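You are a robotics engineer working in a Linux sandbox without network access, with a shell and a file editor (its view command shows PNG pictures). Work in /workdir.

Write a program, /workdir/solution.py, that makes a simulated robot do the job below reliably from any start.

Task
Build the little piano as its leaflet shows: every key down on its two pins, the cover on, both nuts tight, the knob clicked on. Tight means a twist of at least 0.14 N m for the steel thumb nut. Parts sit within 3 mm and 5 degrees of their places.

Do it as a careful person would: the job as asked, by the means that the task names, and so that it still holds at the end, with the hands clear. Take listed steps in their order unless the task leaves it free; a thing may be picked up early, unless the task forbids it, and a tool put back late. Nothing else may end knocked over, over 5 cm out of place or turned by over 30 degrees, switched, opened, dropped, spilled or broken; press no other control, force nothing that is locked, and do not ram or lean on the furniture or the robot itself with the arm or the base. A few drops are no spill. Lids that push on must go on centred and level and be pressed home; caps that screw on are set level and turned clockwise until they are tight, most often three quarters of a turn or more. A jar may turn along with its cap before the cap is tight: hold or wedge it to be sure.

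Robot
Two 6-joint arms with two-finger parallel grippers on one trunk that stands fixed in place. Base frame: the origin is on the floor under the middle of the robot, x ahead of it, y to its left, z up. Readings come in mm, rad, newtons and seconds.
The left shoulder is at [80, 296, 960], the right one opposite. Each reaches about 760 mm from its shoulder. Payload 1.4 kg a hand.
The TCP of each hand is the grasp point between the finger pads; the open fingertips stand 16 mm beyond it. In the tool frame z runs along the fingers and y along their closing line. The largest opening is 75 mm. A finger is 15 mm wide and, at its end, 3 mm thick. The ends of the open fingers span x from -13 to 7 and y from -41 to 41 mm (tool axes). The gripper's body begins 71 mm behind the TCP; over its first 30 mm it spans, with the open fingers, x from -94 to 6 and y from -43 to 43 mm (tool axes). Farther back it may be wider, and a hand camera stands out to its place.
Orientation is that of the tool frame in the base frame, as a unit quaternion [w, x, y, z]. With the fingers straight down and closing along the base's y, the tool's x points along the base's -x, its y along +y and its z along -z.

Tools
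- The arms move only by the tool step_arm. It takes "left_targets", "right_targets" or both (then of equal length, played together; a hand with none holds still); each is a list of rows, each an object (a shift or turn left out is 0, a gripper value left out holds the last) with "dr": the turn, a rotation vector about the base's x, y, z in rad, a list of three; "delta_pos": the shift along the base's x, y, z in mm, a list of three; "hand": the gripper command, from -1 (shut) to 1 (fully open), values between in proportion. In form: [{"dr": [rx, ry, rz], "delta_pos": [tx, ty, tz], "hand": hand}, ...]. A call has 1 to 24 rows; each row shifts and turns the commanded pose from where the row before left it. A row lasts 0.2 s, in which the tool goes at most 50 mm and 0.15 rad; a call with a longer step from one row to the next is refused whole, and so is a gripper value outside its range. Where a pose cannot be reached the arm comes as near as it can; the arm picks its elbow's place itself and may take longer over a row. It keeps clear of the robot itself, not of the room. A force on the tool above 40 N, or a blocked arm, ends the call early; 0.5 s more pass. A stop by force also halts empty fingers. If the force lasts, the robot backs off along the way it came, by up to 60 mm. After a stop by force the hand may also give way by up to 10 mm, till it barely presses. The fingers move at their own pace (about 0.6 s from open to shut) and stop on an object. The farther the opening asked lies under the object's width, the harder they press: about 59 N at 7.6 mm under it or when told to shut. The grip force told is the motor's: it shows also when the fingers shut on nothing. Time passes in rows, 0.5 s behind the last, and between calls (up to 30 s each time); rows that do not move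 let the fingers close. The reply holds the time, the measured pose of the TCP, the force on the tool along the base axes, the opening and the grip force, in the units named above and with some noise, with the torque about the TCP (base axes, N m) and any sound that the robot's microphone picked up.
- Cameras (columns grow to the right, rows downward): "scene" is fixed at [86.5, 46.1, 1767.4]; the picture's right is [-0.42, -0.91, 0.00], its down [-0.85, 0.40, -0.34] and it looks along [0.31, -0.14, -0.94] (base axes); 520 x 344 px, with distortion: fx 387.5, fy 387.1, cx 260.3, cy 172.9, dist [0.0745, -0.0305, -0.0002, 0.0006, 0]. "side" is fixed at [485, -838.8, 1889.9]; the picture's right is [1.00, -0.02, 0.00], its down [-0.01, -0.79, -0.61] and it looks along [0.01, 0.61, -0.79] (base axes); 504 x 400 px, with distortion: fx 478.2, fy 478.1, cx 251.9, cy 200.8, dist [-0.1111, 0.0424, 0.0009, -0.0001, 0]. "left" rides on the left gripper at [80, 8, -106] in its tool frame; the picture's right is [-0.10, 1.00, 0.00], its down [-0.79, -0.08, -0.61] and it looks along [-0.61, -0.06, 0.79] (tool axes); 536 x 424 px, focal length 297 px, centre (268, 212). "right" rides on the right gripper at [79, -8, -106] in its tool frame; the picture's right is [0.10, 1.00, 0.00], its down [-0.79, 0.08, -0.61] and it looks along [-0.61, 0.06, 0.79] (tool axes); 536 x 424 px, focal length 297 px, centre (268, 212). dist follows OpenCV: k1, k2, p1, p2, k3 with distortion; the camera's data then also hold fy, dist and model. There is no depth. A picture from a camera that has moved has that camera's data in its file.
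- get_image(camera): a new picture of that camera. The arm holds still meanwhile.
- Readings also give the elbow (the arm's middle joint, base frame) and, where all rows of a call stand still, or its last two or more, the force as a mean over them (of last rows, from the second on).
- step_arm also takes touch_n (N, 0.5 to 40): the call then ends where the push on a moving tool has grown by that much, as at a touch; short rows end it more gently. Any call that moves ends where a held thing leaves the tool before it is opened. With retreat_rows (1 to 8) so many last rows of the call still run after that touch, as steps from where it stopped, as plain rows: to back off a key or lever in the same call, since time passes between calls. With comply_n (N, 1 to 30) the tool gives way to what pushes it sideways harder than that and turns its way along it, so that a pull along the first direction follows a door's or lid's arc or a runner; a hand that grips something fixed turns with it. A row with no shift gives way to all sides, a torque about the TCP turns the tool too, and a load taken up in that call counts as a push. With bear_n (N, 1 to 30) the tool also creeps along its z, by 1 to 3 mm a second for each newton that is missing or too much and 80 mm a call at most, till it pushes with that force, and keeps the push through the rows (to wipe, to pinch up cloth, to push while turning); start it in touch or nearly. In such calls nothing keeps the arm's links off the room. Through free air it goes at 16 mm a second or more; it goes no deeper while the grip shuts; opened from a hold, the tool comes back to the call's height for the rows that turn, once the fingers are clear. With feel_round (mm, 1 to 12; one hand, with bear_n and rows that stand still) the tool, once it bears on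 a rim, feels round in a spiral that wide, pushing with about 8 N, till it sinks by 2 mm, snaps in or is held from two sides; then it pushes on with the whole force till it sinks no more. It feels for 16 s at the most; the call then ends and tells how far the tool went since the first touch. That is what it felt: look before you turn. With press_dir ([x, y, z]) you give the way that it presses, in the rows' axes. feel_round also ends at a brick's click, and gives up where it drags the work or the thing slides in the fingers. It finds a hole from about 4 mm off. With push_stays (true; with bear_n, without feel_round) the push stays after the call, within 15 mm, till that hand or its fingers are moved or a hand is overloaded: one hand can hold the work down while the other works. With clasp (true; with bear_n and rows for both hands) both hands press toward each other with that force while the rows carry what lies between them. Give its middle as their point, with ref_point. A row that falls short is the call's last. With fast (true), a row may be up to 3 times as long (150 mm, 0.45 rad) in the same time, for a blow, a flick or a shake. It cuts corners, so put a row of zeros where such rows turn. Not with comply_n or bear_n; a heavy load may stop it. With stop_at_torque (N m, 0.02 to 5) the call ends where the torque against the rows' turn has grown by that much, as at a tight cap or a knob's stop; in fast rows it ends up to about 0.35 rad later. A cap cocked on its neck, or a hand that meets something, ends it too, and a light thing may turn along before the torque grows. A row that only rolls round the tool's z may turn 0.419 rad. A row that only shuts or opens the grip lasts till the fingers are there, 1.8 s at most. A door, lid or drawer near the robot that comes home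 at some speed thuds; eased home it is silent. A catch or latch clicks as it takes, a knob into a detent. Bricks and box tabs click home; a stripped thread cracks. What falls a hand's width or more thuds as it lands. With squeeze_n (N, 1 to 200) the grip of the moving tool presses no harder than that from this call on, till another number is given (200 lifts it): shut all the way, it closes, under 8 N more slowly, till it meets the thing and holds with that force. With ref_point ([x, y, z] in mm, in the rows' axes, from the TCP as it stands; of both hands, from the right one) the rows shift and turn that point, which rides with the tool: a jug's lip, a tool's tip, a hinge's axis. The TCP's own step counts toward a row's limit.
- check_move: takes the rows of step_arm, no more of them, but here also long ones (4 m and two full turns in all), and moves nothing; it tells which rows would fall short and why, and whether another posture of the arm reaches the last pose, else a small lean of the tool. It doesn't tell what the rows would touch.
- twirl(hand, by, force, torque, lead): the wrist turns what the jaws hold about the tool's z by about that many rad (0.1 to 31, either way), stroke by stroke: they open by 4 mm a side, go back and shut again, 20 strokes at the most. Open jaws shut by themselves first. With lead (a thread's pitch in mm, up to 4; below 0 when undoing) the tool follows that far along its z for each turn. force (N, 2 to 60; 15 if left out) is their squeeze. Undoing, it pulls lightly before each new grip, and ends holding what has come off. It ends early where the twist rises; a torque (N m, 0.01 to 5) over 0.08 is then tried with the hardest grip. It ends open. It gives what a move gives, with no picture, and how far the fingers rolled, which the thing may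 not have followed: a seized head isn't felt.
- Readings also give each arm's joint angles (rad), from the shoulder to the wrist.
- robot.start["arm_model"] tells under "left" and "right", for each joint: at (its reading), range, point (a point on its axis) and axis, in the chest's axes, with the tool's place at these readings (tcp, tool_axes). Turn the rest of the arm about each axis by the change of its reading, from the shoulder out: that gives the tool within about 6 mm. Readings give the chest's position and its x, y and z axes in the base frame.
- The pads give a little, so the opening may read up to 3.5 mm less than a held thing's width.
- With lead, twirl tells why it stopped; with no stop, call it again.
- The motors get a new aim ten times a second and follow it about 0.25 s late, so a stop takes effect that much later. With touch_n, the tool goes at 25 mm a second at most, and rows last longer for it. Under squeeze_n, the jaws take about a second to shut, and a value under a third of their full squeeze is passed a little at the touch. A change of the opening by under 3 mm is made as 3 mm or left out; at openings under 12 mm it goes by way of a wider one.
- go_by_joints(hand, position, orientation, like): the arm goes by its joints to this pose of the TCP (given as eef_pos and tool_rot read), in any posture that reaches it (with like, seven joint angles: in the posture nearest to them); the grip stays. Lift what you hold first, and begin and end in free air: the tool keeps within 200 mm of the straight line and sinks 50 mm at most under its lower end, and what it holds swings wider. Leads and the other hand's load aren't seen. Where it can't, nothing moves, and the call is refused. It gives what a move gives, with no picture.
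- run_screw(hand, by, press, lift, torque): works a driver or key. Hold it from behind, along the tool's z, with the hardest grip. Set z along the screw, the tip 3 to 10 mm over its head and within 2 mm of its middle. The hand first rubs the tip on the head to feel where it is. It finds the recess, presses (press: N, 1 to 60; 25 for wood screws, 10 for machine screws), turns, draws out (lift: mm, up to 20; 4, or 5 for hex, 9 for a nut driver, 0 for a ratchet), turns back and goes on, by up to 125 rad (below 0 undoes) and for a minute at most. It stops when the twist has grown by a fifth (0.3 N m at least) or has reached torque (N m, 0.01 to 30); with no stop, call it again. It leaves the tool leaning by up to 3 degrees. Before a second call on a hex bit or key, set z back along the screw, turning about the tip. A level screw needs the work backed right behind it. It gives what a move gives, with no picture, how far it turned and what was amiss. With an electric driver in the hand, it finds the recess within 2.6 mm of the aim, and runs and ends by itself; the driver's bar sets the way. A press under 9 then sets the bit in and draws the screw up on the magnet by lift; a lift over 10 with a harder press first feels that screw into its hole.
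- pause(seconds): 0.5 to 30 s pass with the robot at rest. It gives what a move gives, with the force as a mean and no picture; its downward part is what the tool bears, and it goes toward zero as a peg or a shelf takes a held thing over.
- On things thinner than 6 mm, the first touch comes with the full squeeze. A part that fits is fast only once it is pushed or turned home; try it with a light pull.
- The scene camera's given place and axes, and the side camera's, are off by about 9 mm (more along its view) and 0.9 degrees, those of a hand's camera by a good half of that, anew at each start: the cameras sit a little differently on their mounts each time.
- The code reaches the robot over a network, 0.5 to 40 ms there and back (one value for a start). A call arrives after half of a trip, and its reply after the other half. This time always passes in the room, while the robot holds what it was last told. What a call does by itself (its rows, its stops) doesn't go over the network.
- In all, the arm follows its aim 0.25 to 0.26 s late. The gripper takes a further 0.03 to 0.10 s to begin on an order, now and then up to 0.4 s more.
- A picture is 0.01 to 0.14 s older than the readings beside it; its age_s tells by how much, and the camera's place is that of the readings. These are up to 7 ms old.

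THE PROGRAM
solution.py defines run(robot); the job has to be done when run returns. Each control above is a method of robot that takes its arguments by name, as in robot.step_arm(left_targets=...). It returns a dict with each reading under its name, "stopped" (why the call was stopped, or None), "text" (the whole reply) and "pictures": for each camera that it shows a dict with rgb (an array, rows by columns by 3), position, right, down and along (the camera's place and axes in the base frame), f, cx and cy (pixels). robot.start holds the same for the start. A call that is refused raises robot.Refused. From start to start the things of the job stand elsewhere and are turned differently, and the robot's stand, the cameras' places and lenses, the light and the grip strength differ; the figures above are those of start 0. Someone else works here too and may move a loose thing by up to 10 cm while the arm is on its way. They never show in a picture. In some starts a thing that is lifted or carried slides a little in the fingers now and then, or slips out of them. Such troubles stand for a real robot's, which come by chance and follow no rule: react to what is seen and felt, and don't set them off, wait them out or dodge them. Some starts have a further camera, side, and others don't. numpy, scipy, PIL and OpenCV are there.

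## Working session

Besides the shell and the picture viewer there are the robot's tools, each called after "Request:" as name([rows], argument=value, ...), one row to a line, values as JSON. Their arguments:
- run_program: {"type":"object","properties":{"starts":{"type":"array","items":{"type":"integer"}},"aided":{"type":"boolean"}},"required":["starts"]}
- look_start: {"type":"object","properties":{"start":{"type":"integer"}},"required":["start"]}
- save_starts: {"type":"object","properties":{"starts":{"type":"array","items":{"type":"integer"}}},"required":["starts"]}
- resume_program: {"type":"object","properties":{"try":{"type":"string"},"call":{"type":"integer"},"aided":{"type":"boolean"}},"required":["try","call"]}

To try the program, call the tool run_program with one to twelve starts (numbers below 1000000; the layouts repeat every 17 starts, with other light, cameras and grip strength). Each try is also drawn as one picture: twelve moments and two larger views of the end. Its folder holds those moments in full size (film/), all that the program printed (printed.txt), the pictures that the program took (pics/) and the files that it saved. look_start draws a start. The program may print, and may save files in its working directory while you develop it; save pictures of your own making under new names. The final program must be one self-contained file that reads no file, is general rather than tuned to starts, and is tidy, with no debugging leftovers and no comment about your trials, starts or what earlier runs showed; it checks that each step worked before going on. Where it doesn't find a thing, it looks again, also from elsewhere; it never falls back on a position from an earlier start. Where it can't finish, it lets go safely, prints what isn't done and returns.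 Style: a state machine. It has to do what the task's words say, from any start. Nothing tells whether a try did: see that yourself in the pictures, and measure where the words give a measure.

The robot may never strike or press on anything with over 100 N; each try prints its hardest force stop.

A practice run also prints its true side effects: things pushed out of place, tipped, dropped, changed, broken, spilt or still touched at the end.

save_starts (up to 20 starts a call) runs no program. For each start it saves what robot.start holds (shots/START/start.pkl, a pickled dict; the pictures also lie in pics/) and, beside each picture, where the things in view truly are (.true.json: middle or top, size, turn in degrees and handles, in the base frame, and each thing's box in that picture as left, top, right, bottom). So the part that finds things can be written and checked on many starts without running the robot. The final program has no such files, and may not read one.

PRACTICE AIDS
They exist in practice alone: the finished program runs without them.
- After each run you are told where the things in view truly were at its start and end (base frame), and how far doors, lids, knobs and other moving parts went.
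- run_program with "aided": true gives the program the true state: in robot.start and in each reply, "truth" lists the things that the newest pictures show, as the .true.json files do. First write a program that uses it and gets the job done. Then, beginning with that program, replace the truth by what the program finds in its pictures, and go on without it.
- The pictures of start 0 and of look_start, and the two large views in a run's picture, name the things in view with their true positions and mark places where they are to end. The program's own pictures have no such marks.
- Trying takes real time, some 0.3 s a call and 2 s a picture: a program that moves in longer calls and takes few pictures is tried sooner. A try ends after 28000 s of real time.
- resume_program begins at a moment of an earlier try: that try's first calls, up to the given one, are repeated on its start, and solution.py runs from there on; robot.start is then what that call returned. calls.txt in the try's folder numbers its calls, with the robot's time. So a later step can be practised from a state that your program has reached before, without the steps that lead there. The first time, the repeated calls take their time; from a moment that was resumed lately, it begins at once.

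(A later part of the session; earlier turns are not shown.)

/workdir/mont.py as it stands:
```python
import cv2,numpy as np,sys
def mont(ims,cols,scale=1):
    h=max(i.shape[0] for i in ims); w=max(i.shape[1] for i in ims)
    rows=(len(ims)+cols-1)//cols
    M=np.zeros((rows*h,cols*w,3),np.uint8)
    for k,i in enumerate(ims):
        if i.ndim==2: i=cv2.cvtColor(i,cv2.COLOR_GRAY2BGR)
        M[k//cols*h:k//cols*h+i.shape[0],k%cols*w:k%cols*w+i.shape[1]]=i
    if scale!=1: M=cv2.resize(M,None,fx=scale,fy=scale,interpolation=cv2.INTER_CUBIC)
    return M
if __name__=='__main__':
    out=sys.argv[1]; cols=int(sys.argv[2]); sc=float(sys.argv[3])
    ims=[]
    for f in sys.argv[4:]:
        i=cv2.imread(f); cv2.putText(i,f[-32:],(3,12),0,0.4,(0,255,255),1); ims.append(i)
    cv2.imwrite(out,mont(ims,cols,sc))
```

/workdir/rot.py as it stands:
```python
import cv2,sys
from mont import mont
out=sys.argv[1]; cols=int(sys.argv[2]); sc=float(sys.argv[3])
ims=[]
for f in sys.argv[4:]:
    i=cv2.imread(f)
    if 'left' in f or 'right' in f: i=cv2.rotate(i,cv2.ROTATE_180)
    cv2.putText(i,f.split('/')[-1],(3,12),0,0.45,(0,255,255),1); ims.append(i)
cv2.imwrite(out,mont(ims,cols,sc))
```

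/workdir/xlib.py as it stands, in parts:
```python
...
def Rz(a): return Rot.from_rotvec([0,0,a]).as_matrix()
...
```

Request:
run_program(starts=[16], aided=true)

```text
start 16: the program ran to its end; ended at 85 s after 140 calls; force stops 0; side effects: none; picture: runs/003_start16/film.png
truly, at the start (base frame, mm): red piano case middle [480.0, -371.0, 766.0], turned -88.0 degrees; white piano key middle [373.0, -670.0, 746.0], turned 91.0 degrees; white piano key middle [279.0, -303.0, 746.0], turned -82.0 degrees; white piano key middle [215.0, -651.0, 746.0], turned 100.0 degrees; white piano key middle [274.0, -190.0, 746.0], turned -98.0 degrees; white piano key middle [250.0, -421.0, 746.0], turned -90.0 degrees; white piano key middle [250.0, -525.0, 746.0], turned -90.0 degrees; white piano key middle [289.0, -246.0, 746.0], turned 77.0 degrees; white piano key middle [319.0, -367.0, 746.0], turned -92.0 degrees; black piano key middle [519.0, -168.0, 750.0], turned -105.0 degrees; black piano key middle [442.0, -189.0, 750.0], turned 8.0 degrees; black piano key middle [551.0, -96.0, 750.0], turned 64.0 degrees; black piano key middle [257.0, -35.0, 750.0], turned -122.0 degrees; black piano key middle [272.0, -132.0, 750.0], turned -94.0 degrees; grey key cover middle [415.0, -600.0, 747.0], turned 0.0 degrees; steel thumb nut middle [235.0, -591.0, 747.0], turned 52.0 degrees
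truly, at the end (base frame, mm): red piano case middle [480.0, -371.0, 766.0], turned -88.0 degrees; white piano key middle [373.0, -670.0, 746.0], turned 91.0 degrees; white piano key middle [279.0, -303.0, 746.0], turned -82.0 degrees; white piano key middle [215.0, -651.0, 746.0], turned 100.0 degrees; white piano key middle [274.0, -190.0, 746.0], turned -98.0 degrees; white piano key middle [250.0, -421.0, 746.0], turned -90.0 degrees; white piano key middle [260.0, -470.0, 746.0], turned -95.0 degrees; white piano key middle [289.0, -246.0, 746.0], turned 77.0 degrees; white piano key middle [319.0, -367.0, 746.0], turned -92.0 degrees; black piano key middle [519.0, -168.0, 750.0], turned -105.0 degrees; black piano key middle [442.0, -189.0, 750.0], turned 8.0 degrees; black piano key middle [551.0, -96.0, 750.0], turned 64.0 degrees; black piano key middle [257.0, -35.0, 750.0], turned -122.0 degrees; black piano key middle [272.0, -132.0, 750.0], turned -94.0 degrees; grey key cover middle [352.0, -538.0, 747.0], turned -20.0 degrees; steel thumb nut middle [219.0, -591.0, 747.0], turned 49.0 degrees
4  0.11] F [-1.5, 0.5, -0.2] w 75.1 stop None []
right t 55.0 cmd [ 500. -371.  832.] err [-1.   1.5 -0.1] [ 0.23 -0.23  0.11] F [1.7, 0.4, -0.1] w 75.1 stop None []
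right t 55.7 cmd [ 500. -371.  831.] err [-0.8  1.5  0.5] [ 0.23 -0.34  0.11] F [-0.2, -0.1, 1.0] w 75.1 stop None []
right t 56.5 cmd [ 500. -371.  830.] err [-2.2  1.4 -1.8] [0.23 0.   0.11] F [-3.8, 0.8, 0.9] w 75.1 stop None []
right t 57.3 cmd [ 500. -371.  830.] err [-2.1  1.5 -1.7] [0.23 0.   0.11] F [1.2, 0.5, 0.2] w 75.1 stop None []
right t 58.0 cmd [ 500. -371.  830.] err [-2.1  1.5 -1.7] [0.23 0.   0.11] F [0.7, 0.6, -0.4] w 75.1 stop None []
right t 59.3 cmd [ 450. -500.  850.] err [-1.9  0.8 -3.5] [0.11 0.   0.11] F [-4.0, 2.4, -1.3] w 75.1 stop None []
right t 60.7 cmd [ 440. -600.  800.] err [ 2.5 -2.9  2.9] [-0.57 -1.03 -0.11] F [-7.5, 5.3, -1.1] w 75.1 stop None []
right t 61.8 cmd [ 380. -600.  790.] err [-2.   1.6 -4. ] [ 0.94  1.11 -0.07] F [2.9, -4.5, -0.7] w 75.1 stop None []
right t 64.8 cmd [ 415. -620.  790.] err [-0.5  2.1  0.9] [-0.24 -0.08  0.4 ] F [-3.4, 3.8, 0.6] w 75.1 stop None []
right t 66.3 cmd [ 415. -620.  780.] err [ 4.8 -6.   4.4] [-0.48 -1.21 -0.23] F [0.7, -0.5, 1.7] w 75.1 stop None []
right t 67.4 cmd [ 330. -600.  780.] err [ 8.7 -4.8  4.1] [-1.07 -1.33 -0.37] F [3.4, -2.1, 0.6] w 75.1 stop None []
right t 70.4 cmd [ 260. -591.  790.] err [-0.3 -0.8  0.9] [-0.34 -0.23 -0.46] F [0.5, 0.5, 0.9] w 75.1 stop None []
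right t 71.8 cmd [ 260. -591.  770.] err [-0.7 -2.4  3.8] [-0.73  0.04 -0.4 ] F [-0.1, 1.8, 1.5] w 75.1 stop None []
right t 73.2 cmd [ 300. -480.  790.] err [-0.6  0.2  1.8] [-0.23 -0.46 -0.23] F [-3.8, 0.9, 0.2] w 75.1 stop None []
right t 74.3 cmd [ 300. -380.  790.] err [-1.  -1.  -0.5] [ 0.34  0.11 -0.23] F [2.1, -0.1, -0.9] w 75.1 stop None []
right t 75.5 cmd [ 300. -280.  790.] err [-2.2  1.   1.2] [ 0.46  0.23 -0.34] F [2.8, -1.1, -0.1] w 75.1 stop None []
right t 77.7 cmd [ 260. -280.  790.] err [-1.7  0.5 -1.2] [-0.02  0.26 -0.41] F [0.9, 0.6, 0.4] w 75.1 stop None []
right t 79.1 cmd [ 260. -200.  790.] err [-0.7  0.  -0.2] [-0.3   0.03 -0.07] F [4.4, 0.2, -0.5] w 75.1 stop None []
right t 80.7 cmd [ 400. -220.  790.] err [0.3 2.5 2. ] [ 0.35 -0.86  0.49] F [-4.0, -1.1, 1.2] w 75.1 stop None []
right t 83.1 cmd [ 400. -200.  780.] err [ 0.7  1.1 -1.3] [-0.09 -0.22 -0.13] F [1.8, 0.1, -0.6] w 75.1 stop None []
right t 84.6 cmd [ 400. -100.  780.] err [ -0.6 -12.8   2.2] [ 2.41 -0.74  3.81] F [-0.9, -0.6, -0.2] w 75.1 stop None []
```

```bash
cd /workdir; head -60 runs/003_start16/printed.txt | cut -c1-150; ls runs/003_start16/pics/*.png | xargs -n1 basename | tr '\n' ' '; python3 rot.py v/a.png 3 1 $(ls runs/003_start16/pics/*right.png | tail -15)
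```

```text
right t 1.8 cmd [ 400. -371.  900.] err [-0.7  1.8  0.5] [ 0.   -0.46  0.11] F [-4.6, 0.7, -2.4] w 75.1 stop None []
right t 2.9 cmd [ 480. -371.  900.] err [-2.4 -2.7 -2.6] [ 0.11 -0.23 -0.11] F [-6.9, 1.0, -2.1] w 75.1 stop None []
right t 4.1 cmd [ 520. -371.  850.] err [26.2 -5.1  2.6] [-0.92 -6.65  0.  ] F [-9.9, 1.5, -1.9] w 75.1 stop None []
right t 5.0 cmd [ 540. -371.  830.] err [-1.9 -2.1 -2.7] [-0.33  1.05 -0.14] F [8.1, -1.1, 0.4] w 75.1 stop None []
right t 6.0 cmd [ 540. -330.  825.] err [ 2.6 -2.1  0.4] [-0.22  0.04 -0.05] F [5.4, -0.4, -0.7] w 75.1 stop None []
right t 7.2 cmd [ 540. -410.  825.] err [-1.4  0.  -2. ] [-0.17  0.18 -0.27] F [-2.9, 1.2, -0.9] w 75.1 stop None []
right t 8.2 cmd [ 560. -371.  830.] err [-1.6 -1.3 -4.6] [-0.11  0.34 -0.03] F [4.2, -1.6, -0.6] w 75.1 stop None []
right t 10.5 cmd [ 480. -300.  830.] err [-0.6 -1.1  1. ] [ 0.27 -0.24 -0.25] F [-4.7, -0.4, -0.6] w 75.1 stop None []
right t 12.1 cmd [ 500. -300.  830.] err [1.2 0.  2.3] [-0.13 -0.81 -0.06] F [-1.4, -0.4, 1.0] w 75.1 stop None []
right t 13.3 cmd [ 500. -400.  830.] err [ 0.3 -0.9  0.2] [-0.43 -0.4  -0.09] F [-3.3, 1.7, -0.7] w 75.1 stop None []
right t 17.6 cmd [ 500. -440.  830.] err [2.  0.5 1.7] [-0.13 -0.45  0.25] F [-8.3, 3.3, -0.5] w 75.1 stop None []
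right t 19.2 cmd [ 500. -440.  830.] err [-2.1 -0.3 -3.7] [ 0.37  0.57 -0.02] F [5.6, -1.2, 0.2] w 75.1 stop None []
right t 20.4 cmd [ 500. -340.  830.] err [ 1.3  1.3 -3.5] [0.17 0.53 0.13] F [-1.4, -0.5, -0.7] w 75.1 stop None []
right t 23.6 cmd [ 450. -371.  830.] err [1.2 1.4 1.2] [-0.46 -0.46  0.23] F [5.5, -0.6, -0.2] w 75.1 stop None []
right t 24.7 cmd [ 420. -371.  800.] err [-0.6  0.5 -2.8] [ 0.04  0.55 -0.23] F [4.0, -0.1, -1.7] w 75.1 stop None []
right t 25.9 cmd [ 500. -371.  830.] err [ 1.2 -2.5  2.1] [ 0.   -1.38  0.11] F [-7.8, 1.2, -0.4] w 75.1 stop None []
right t 26.6 cmd [ 501. -371.  830.] err [-3.4 -0.1 -1.9] [0.23 0.   0.23] F [-2.1, 0.1, -1.1] w 75.1 stop None []
right t 27.4 cmd [ 502. -371.  830.] err [ 0.2 -0.8  1.8] [ 0.11 -0.8   0.23] F [-6.0, 1.5, -0.6] w 75.1 stop None []
right t 28.2 cmd [ 503. -371.  830.] err [ 0.  -0.9  1.6] [ 0.11 -0.8   0.23] F [-2.2, -0.1, 0.5] w 75.1 stop None []
right t 29.0 cmd [ 504. -371.  830.] err [ 0.6 -0.5  1.7] [ 0.11 -0.8   0.34] F [-7.3, 1.2, -0.2] w 75.1 stop None []
right t 29.7 cmd [ 505. -371.  830.] err [-0.1 -0.4  2. ] [ 0.11 -0.92  0.34] F [-1.9, -0.3, -0.8] w 75.1 stop None []
right t 30.5 cmd [ 506. -371.  830.] err [-0.2 -0.6  1.8] [ 0.11 -0.92  0.34] F [-2.6, 0.8, -1.0] w 75.1 stop None []
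right t 31.3 cmd [ 505. -371.  830.] err [ 0.1 -0.8  0.9] [ 0.11 -0.69  0.34] F [1.7, 0.0, 0.3] w 75.1 stop None []
right t 32.0 cmd [ 504. -371.  830.] err [-1.2 -0.3 -1.1] [ 0.23 -0.23  0.34] F [2.6, -0.4, 0.0] w 75.1 stop None []
right t 32.8 cmd [ 503. -371.  830.] err [-1.2 -0.3 -2.5] [0.23 0.   0.34] F [2.7, -0.6, -1.0] w 75.1 stop None []
right t 33.6 cmd [ 502. -371.  830.] err [-1.7  0.3 -3. ] [0.23 0.11 0.34] F [6.8, -1.3, -0.1] w 75.1 stop None []
right t 34.3 cmd [ 501. -371.  830.] err [-1.5 -0.2 -3.4] [0.23 0.23 0.23] F [3.3, 0.1, 0.1] w 75.1 stop None []
right t 35.1 cmd [ 500. -371.  830.] err [-2.   0.4 -3.2] [0.23 0.23 0.23] F [3.4, -0.2, 0.5] w 75.1 stop None []
right t 35.9 cmd [ 500. -371.  830.] err [-2.2  0.4 -3.4] [0.34 0.23 0.23] F [2.0, -0.7, -0.3] w 75.1 stop None []
right t 36.6 cmd [ 500. -371.  830.] err [-2.2  0.4 -3.4] [0.34 0.23 0.23] F [2.1, -0.1, -0.6] w 75.1 stop None []
right t 37.3 cmd [ 500. -370.  830.] err [-2.5 -0.6 -3.7] [0.23 0.23 0.34] F [2.6, -0.8, 0.2] w 75.1 stop None []
right t 38.1 cmd [ 500. -369.  830.] err [-2.7 -0.6 -3.9] [0.23 0.23 0.34] F [1.6, -0.3, -1.2] w 75.1 stop None []
right t 38.9 cmd [ 500. -368.  830.] err [-2.6 -0.9 -4. ] [0.23 0.23 0.34] F [1.7, -0.1, 0.0] w 75.1 stop None []
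right t 39.6 cmd [ 500. -367.  830.] err [-2.6 -0.6 -3.7] [0.23 0.23 0.34] F [1.6, -0.4, -0.9] w 75.1 stop None []
right t 40.4 cmd [ 500. -366.  830.] err [-1.7 -0.4 -3.9] [0.23 0.11 0.34] F [2.4, -0.7, 0.0] w 75.1 stop None []
right t 41.2 cmd [ 500. -365.  830.] err [-2.2 -1.  -3. ] [0.23 0.11 0.34] F [3.0, -1.5, -0.6] w 75.1 stop None []
right t 42.0 cmd [ 500. -366.  830.] err [-2.1 -0.2 -3. ] [0.23 0.   0.34] F [3.2, -1.3, -0.7] w 75.1 stop None []
right t 42.7 cmd [ 500. -367.  830.] err [-1.9  0.2 -2.8] [0.23 0.   0.34] F [2.4, 0.3, -0.2] w 75.1 stop None []
right t 43.5 cmd [ 500. -368.  830.] err [-1.5  0.7 -2.1] [ 0.23 -0.11  0.23] F [-1.0, -0.4, 0.4] w 75.1 stop None []
right t 44.3 cmd [ 500. -369.  830.] err [-1.4  0.8 -2.2] [ 0.23 -0.11  0.23] F [0.3, 0.0, -0.7] w 75.1 stop None []
right t 45.0 cmd [ 500. -370.  830.] err [-1.6  1.5 -2.2] [ 0.23 -0.11  0.11] F [-0.2, 0.6, -0.9] w 75.1 stop None []
right t 45.8 cmd [ 500. -371.  830.] err [-1.5  1.7 -2. ] [ 0.23 -0.11  0.11] F [0.9, 0.9, -1.2] w 75.1 stop None []
right t 46.6 cmd [ 500. -371.  830.] err [-1.6  2.  -1.9] [ 0.23 -0.11  0.11] F [-0.6, -0.5, -0.3] w 75.1 stop None []
right t 47.3 cmd [ 500. -371.  830.] err [-1.6  1.9 -1.8] [ 0.23 -0.11  0.11] F [-0.2, 0.0, -0.8] w 75.1 stop None []
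right t 48.0 cmd [ 500. -371.  831.] err [ 0.3  1.9 -0.2] [ 0.11 -0.46  0.11] F [-0.5, -0.2, -0.9] w 75.1 stop None []
right t 48.8 cmd [ 500. -371.  832.] err [ 0.3  1.8 -0.2] [ 0.11 -0.46  0.11] F [-3.5, 1.4, -0.5] w 75.1 stop None []
right t 49.6 cmd [ 500. -371.  833.] err [ 0.1  1.6 -0.2] [ 0.11 -0.46  0.11] F [1.0, 0.3, 0.5] w 75.1 stop None []
right t 50.3 cmd [ 500. -371.  834.] err [ 0.   1.6 -1.3] [ 0.11 -0.34  0.11] F [0.1, 0.8, -0.5] w 75.1 stop None []
right t 51.1 cmd [ 500. -371.  835.] err [-0.6  1.7 -1.5] [ 0.23 -0.34  0.11] F [-2.9, 0.2, -1.1] w 75.1 stop None []
right t 51.9 cmd [ 500. -371.  836.] err [-0.2  1.7 -1.1] [ 0.11 -0.46  0.11] F [-1.9, 0.7, -0.3] w 75.1 stop None []
right t 52.6 cmd [ 500. -371.  835.] err [0.  1.6 0. ] [ 0.11 -0.46  0.11] F [0.3, -0.1, -0.2] w 75.1 stop None []
right t 53.4 cmd [ 500. -371.  834.] err [0.  1.6 0.9] [ 0.11 -0.46  0.11] F [0.1, 0.4, 0.3] w 75.1 stop None []
right t 54.2 cmd [ 500. -371.  833.] err [-0.3  1.6  0.1] [ 0.23 -0.34  0.11] F [-1.5, 0.5, -0.2] w 75.1 stop None []
right t 55.0 cmd [ 500. -371.  832.] err [-1.   1.5 -0.1] [ 0.23 -0.23  0.11] F [1.7, 0.4, -0.1] w 75.1 stop None []
right t 55.7 cmd [ 500. -371.  831.] err [-0.8  1.5  0.5] [ 0.23 -0.34  0.11] F [-0.2, -0.1, 1.0] w 75.1 stop None []
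right t 56.5 cmd [ 500. -371.  830.] err [-2.2  1.4 -1.8] [0.23 0.   0.11] F [-3.8, 0.8, 0.9] w 75.1 stop None []
right t 57.3 cmd [ 500. -371.  830.] err [-2.1  1.5 -1.7] [0.23 0.   0.11] F [1.2, 0.5, 0.2] w 75.1 stop None []
right t 58.0 cmd [ 500. -371.  830.] err [-2.1  1.5 -1.7] [0.23 0.   0.11] F [0.7, 0.6, -0.4] w 75.1 stop None []
right t 59.3 cmd [ 450. -500.  850.] err [-1.9  0.8 -3.5] [0.11 0.   0.11] F [-4.0, 2.4, -1.3] w 75.1 stop None []
right t 60.7 cmd [ 440. -600.  800.] err [ 2.5 -2.9  2.9] [-0.57 -1.03 -0.11] F [-7.5, 5.3, -1.1] w 75.1 stop None []
000_left.png 000_right.png 000_scene.png 000_side.png 003_right.png 005_right.png 008_right.png 010_right.png 012_right.png 014_right.png 017_right.png 019_right.png 021_right.png 024_right.png 026_right.png 028_right.png 031_right.png 033_right.png 035_right.png 037_right.png 039_right.png 041_right.png 044_right.png 046_right.png 048_right.png 050_right.png 052_right.png 054_right.png 056_right.png 059_right.png 061_right.png 065_right.png 067_right.png 069_right.png 072_right.png 074_right.png 076_right.png 078_right.png 080_right.png 082_right.png 084_right.png 087_right.png 089_right.png 093_right.png 095_right.png 097_right.png 100_right.png 102_right.png 104_right.png 106_right.png 108_right.png 110_right.png 112_right.png 115_right.png 117_right.png 122_right.png 125_right.png 127_right.png 129_right.png 132_right.png 134_right.png 136_right.png 139_right.png 141_right.png 143_right.png 145_right.png 148_right.png 150_right.png 152_right.png 155_right.png 
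```

View /workdir/v/a.png

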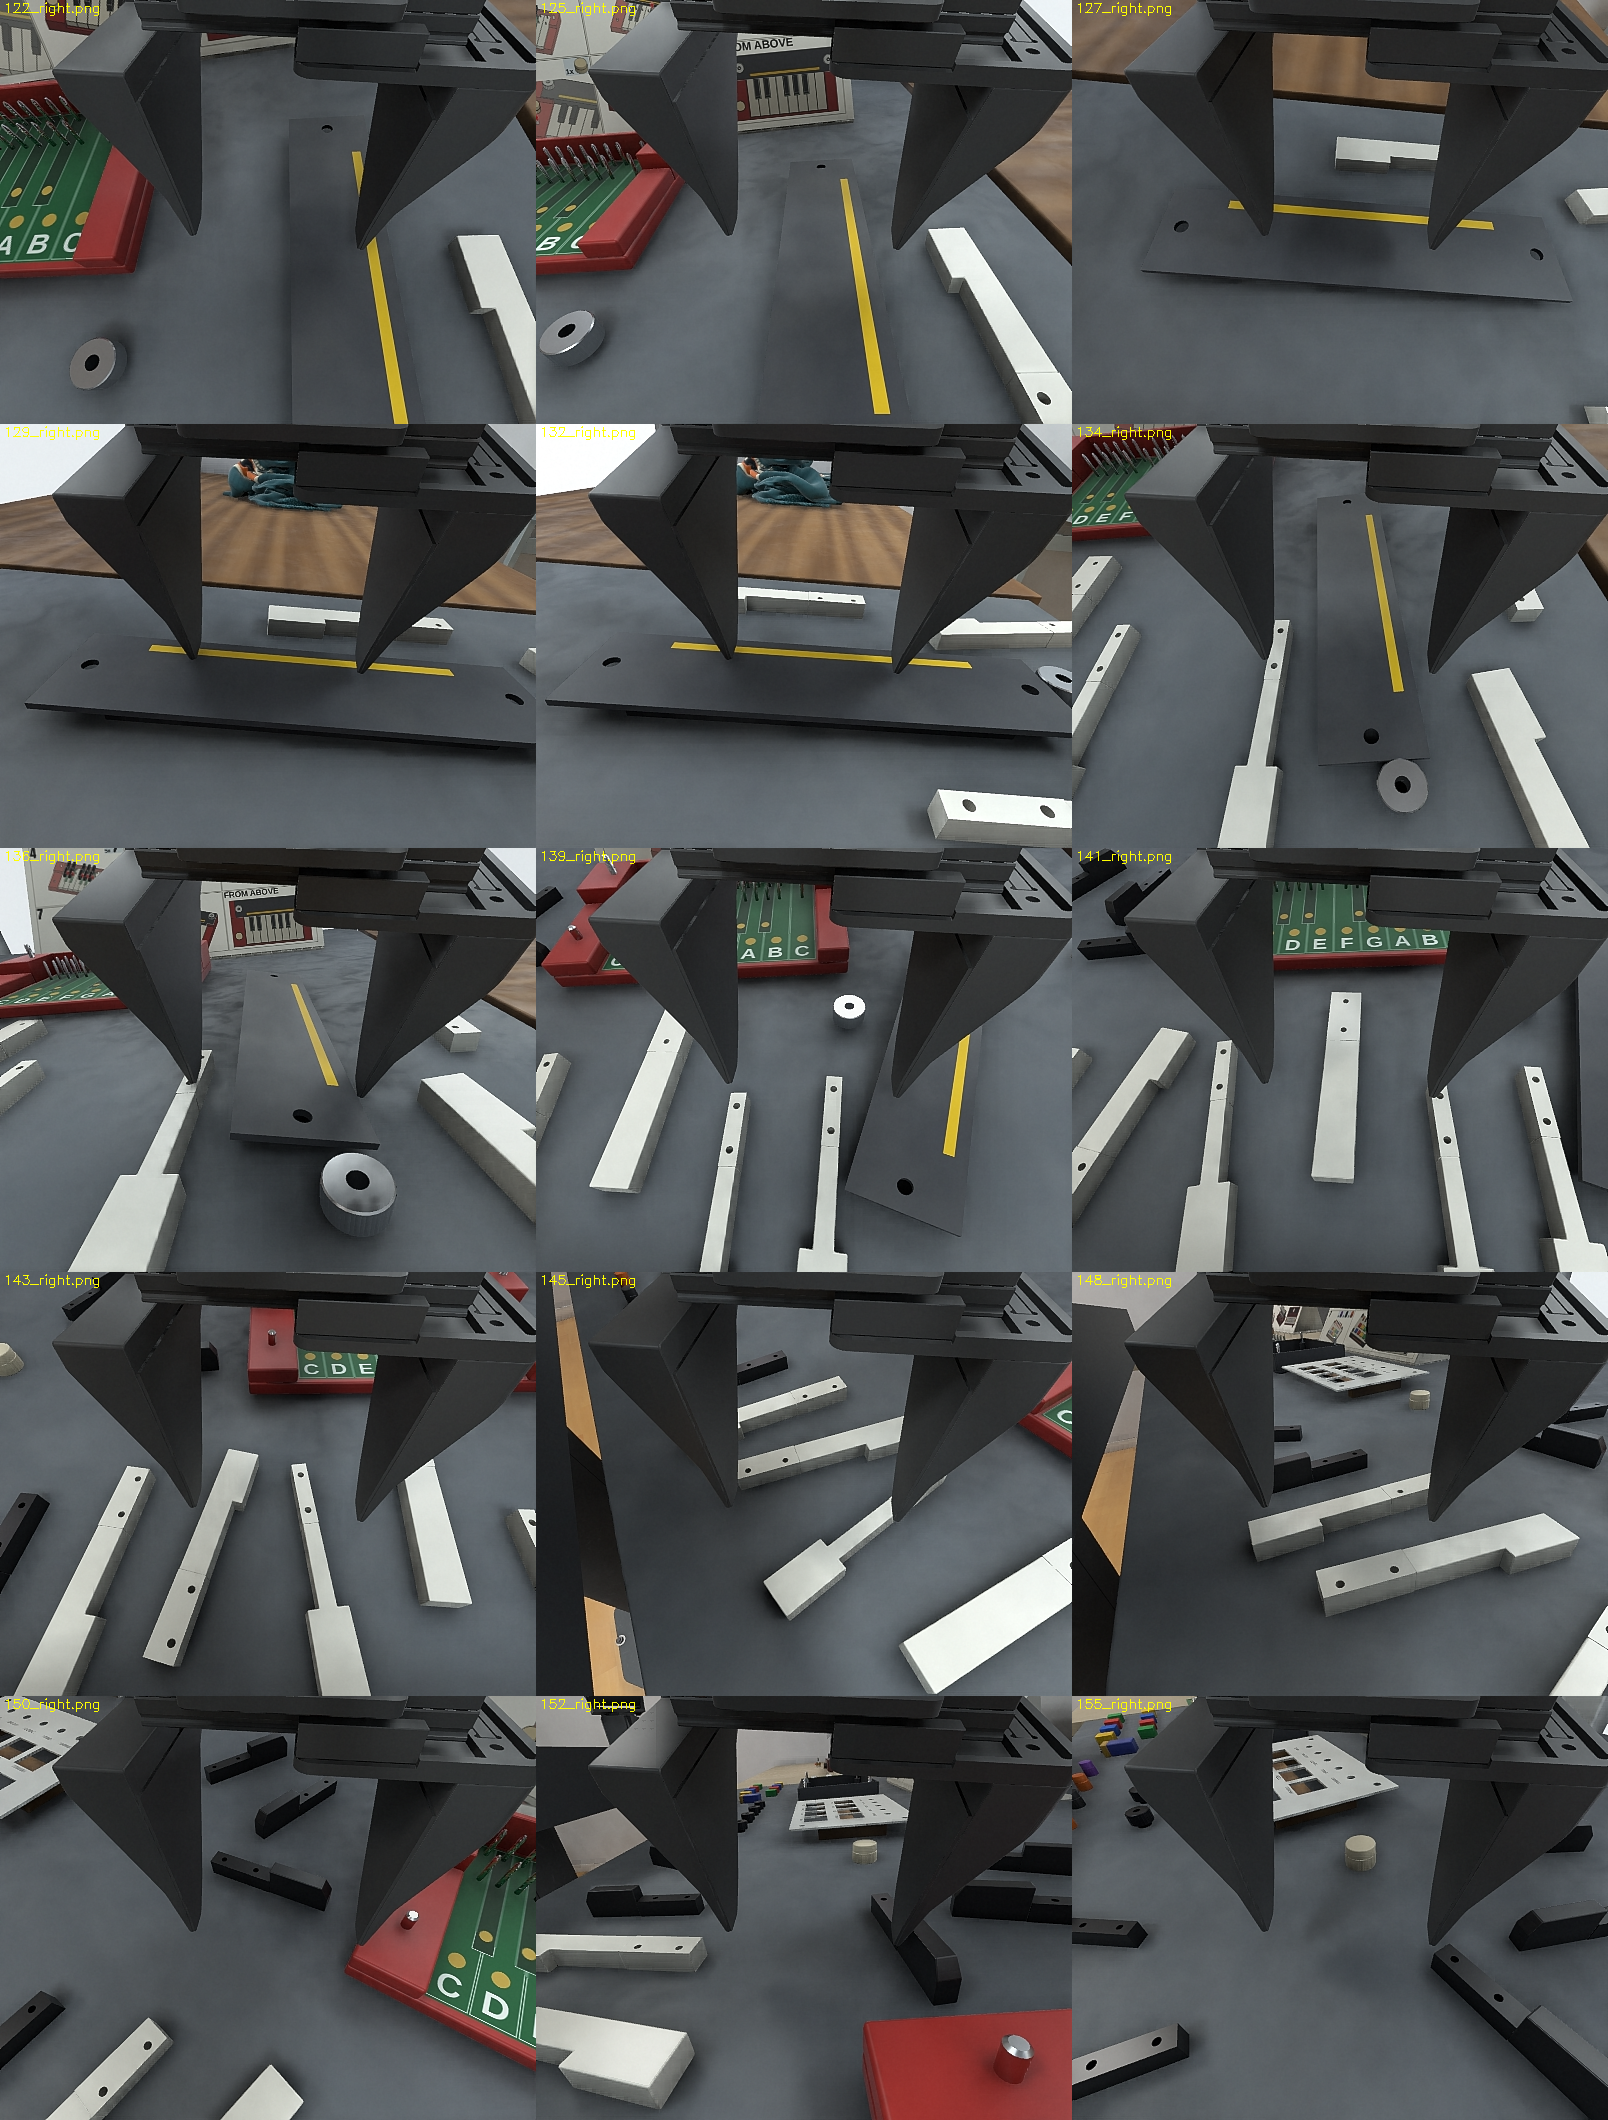

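```bash
cd /workdir; python3 rot.py v/a.png 3 1.15 runs/003_start16/pics/0{03,05,08,10,14,17,19,21,24,26,28,33}_right.png
```

```text
(no output)
```

View /workdir/v/a.png

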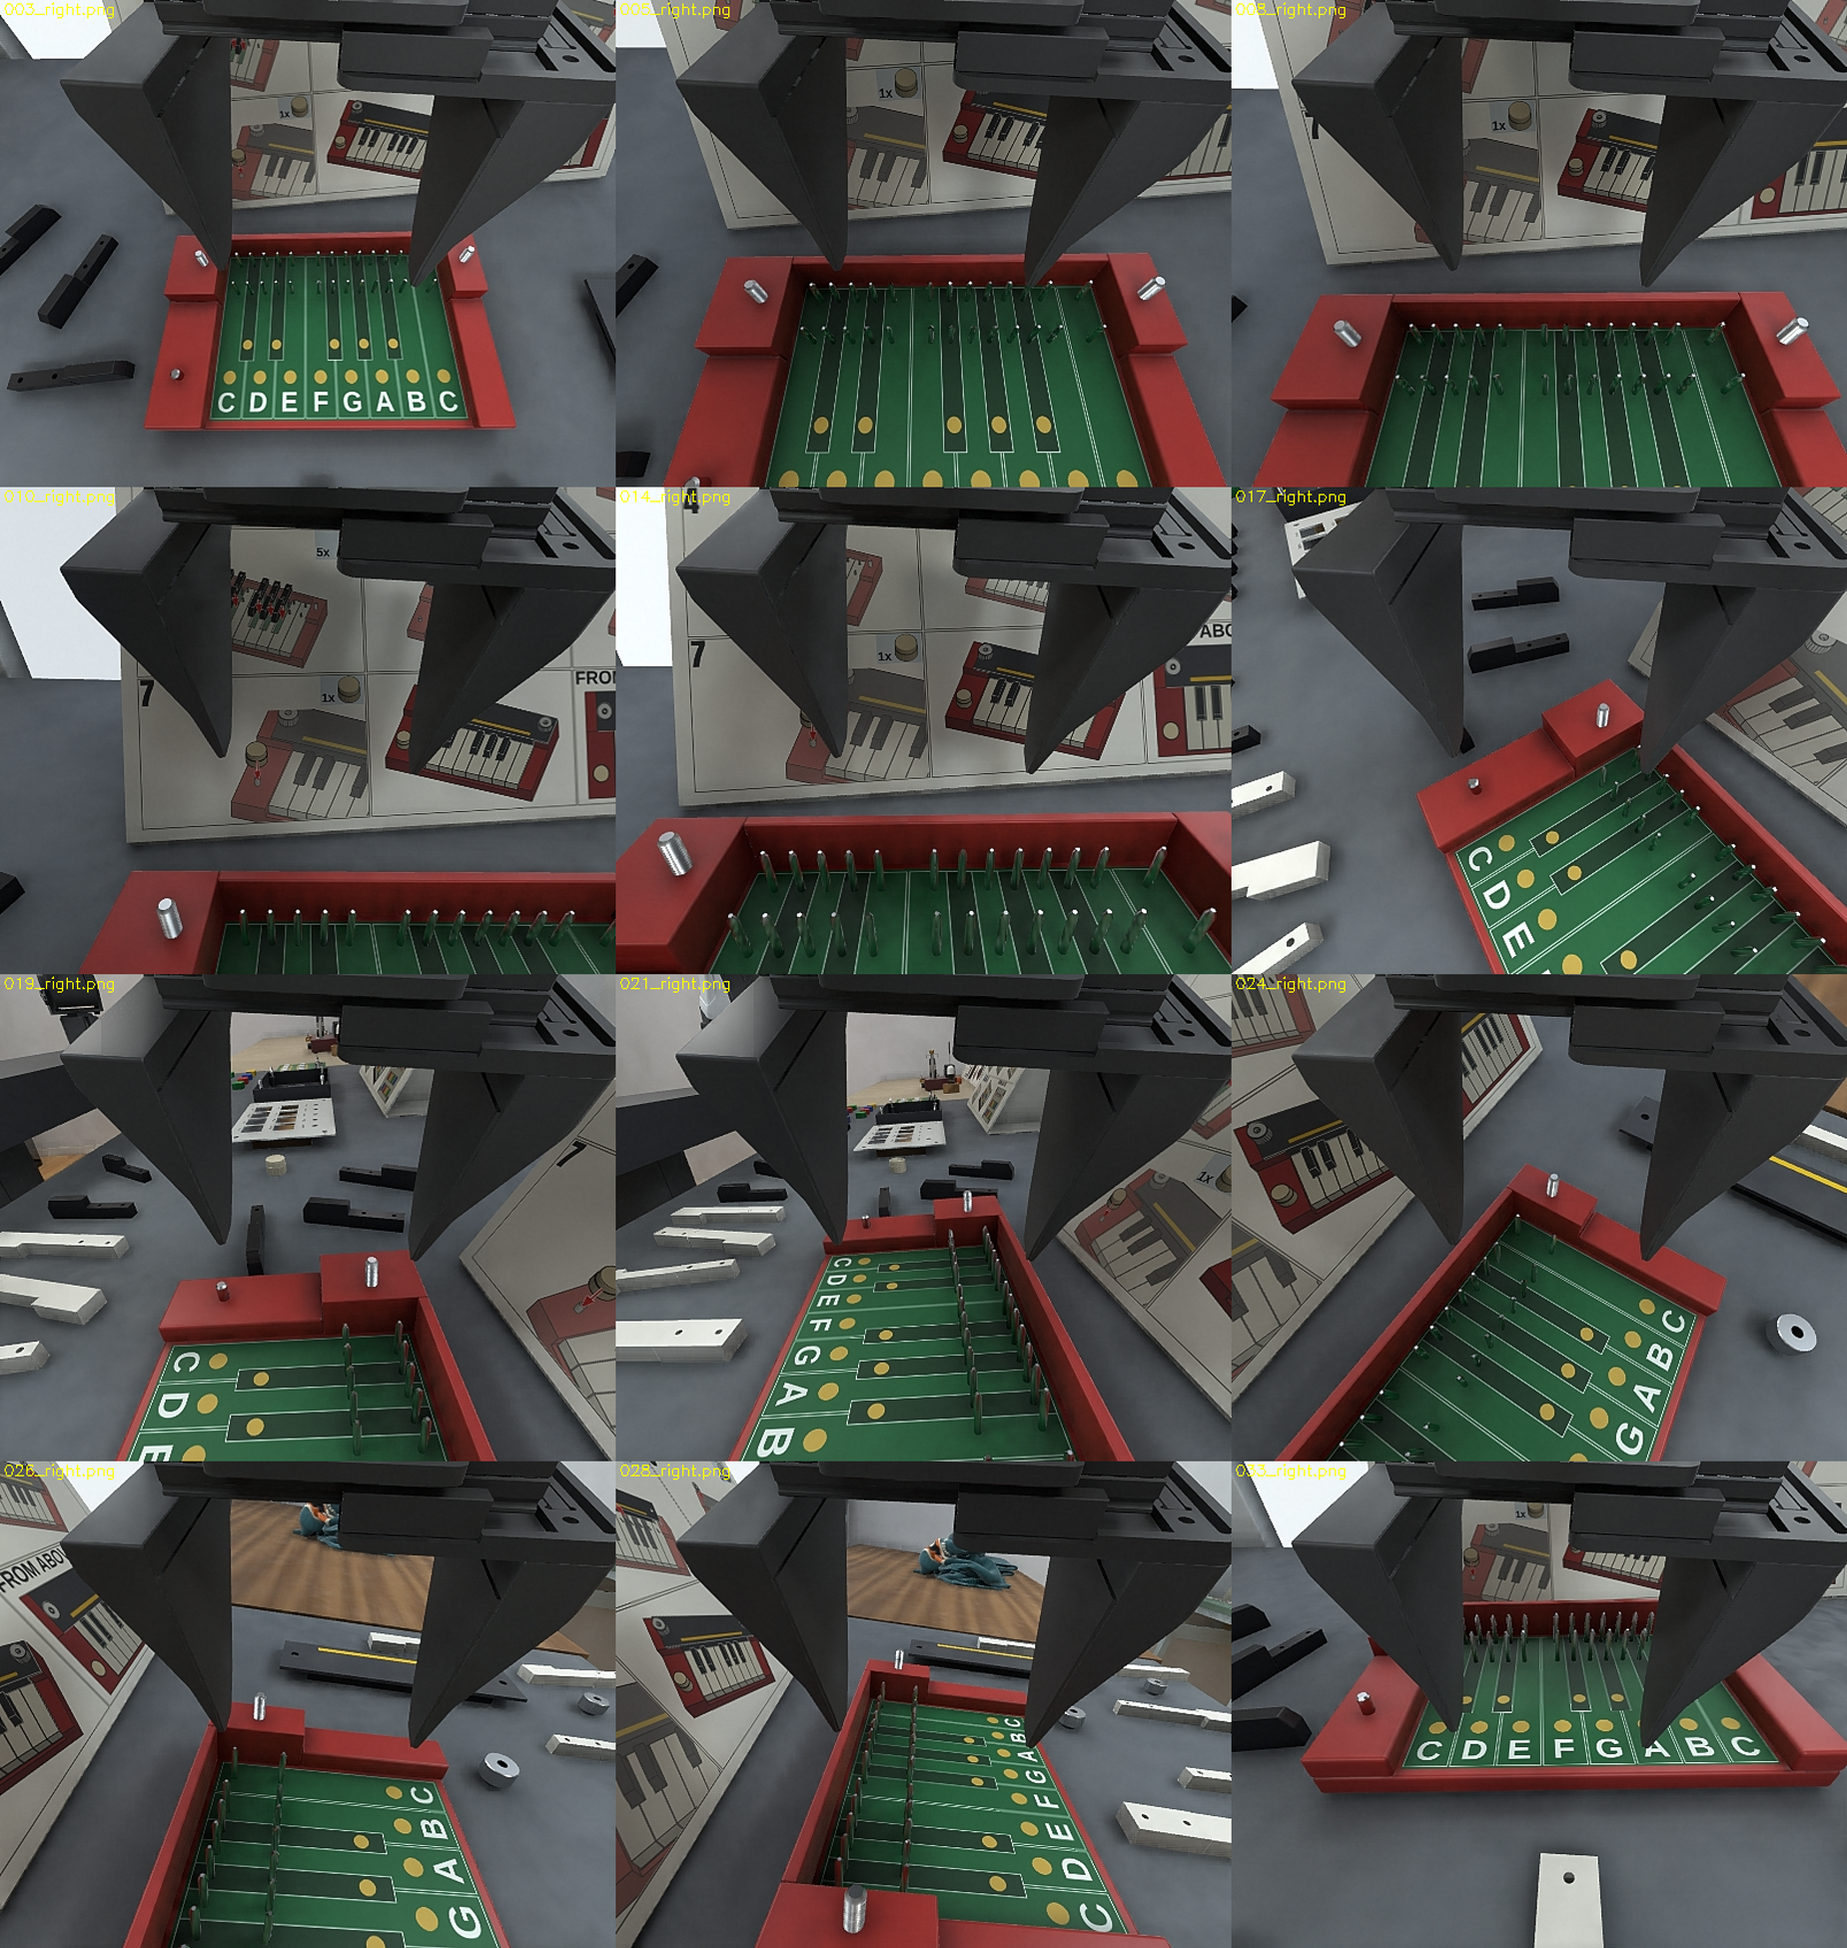

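```bash
cd /workdir; cat > g1.py <<'E'
import pickle,cv2,numpy as np
from xlib import *
from mont import mont
from scipy.optimize import least_squares
L=[l for l in pickle.load(open('runs/003_start16/log.pkl','rb')) if l[0]=='pic']
def cam(p): return np.array([p['right'],p['down'],p['along']]).T,np.array(p['position'])
def pads(rgb):
    f=rgb.astype(np.float32)
    y=(f[...,0]+f[...,1])/2-f[...,2]
    m=((y>55)&(f[...,1]>0.6*f[...,0])&(f[...,0]>f[...,1])).astype(np.uint8)
    n,lab,st,ce=cv2.connectedComponentsWithStats(m)
    out=[]
    for i in range(1,n):
        x,yy,w,h,a=st[i]
        if a<15 or a>900 or a<0.55*w*h or x<2 or yy<2 or x+w>534 or yy+h>422: continue
        ring=cv2.dilate((lab==i).astype(np.uint8),np.ones((7,7)))>0
        rr=ring&~(cv2.dilate((lab==i).astype(np.uint8),np.ones((3,3)))>0)
        c=f[rr].mean(0)
        if not(c[1]>c[0]+4): continue
        r=f[...,0]; lo=np.median(r[rr]); hi=np.median(r[lab==i])
        wgt=np.clip((r-lo)/(hi-lo),0,1)*(cv2.dilate((lab==i).astype(np.uint8),np.ones((3,3)))>0)
        Y,X=np.nonzero(wgt); ww=wgt[Y,X]
        out.append([(X*ww).sum()/ww.sum(),(Y*ww).sum()/ww.sum(),ww.sum()])
    return np.array(out)
if __name__=='__main__':
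    p=L[0][2]; R,t=cam(p); d=pads(p['rgb'])
    rays=np.c_[(d[:,0]-268)/p['f'],(d[:,1]-212)/p['f'],np.ones(len(d))]@R.T
    W=t+rays*((752-t[2])/rays[:,2])[:,None]
    C=(W-[480,-371,0])@Rz(np.radians(-88))
    print(C[np.lexsort((C[:,0],C[:,1]>-25))])
    for k in (0,8): 
        pass
    a=cv2.rotate(L[0][2]['rgb'][...,::-1],cv2.ROTATE_180)[190:390,110:460]
    b=cv2.rotate(L[8][2]['rgb'][...,::-1],cv2.ROTATE_180)[180:424,170:450]
    cv2.imwrite('v/a.png',np.vstack([cv2.resize(a,None,fx=4,fy=4,interpolation=cv2.INTER_CUBIC),cv2.resize(b[60:],None,fx=5,fy=5,interpolation=cv2.INTER_CUBIC)]))
E
python3 g1.py
```

```text
[[-52.931 -12.41  752.   ]
 [-44.251  12.271 752.   ]
 [-31.482 -10.978 752.   ]
 [-22.391  13.743 752.   ]
 [ -9.849  -9.506 752.   ]
 [ 11.899  -8.027 752.   ]
 [ 21.536  16.862 752.   ]
 [ 33.802  -6.538 752.   ]
 [ 43.768  18.478 752.   ]
 [ 55.755  -5.045 752.   ]
 [ 65.996  19.972 752.   ]
 [ 77.806  -3.574 752.   ]
 [ 99.969  -2.061 752.   ]]
```

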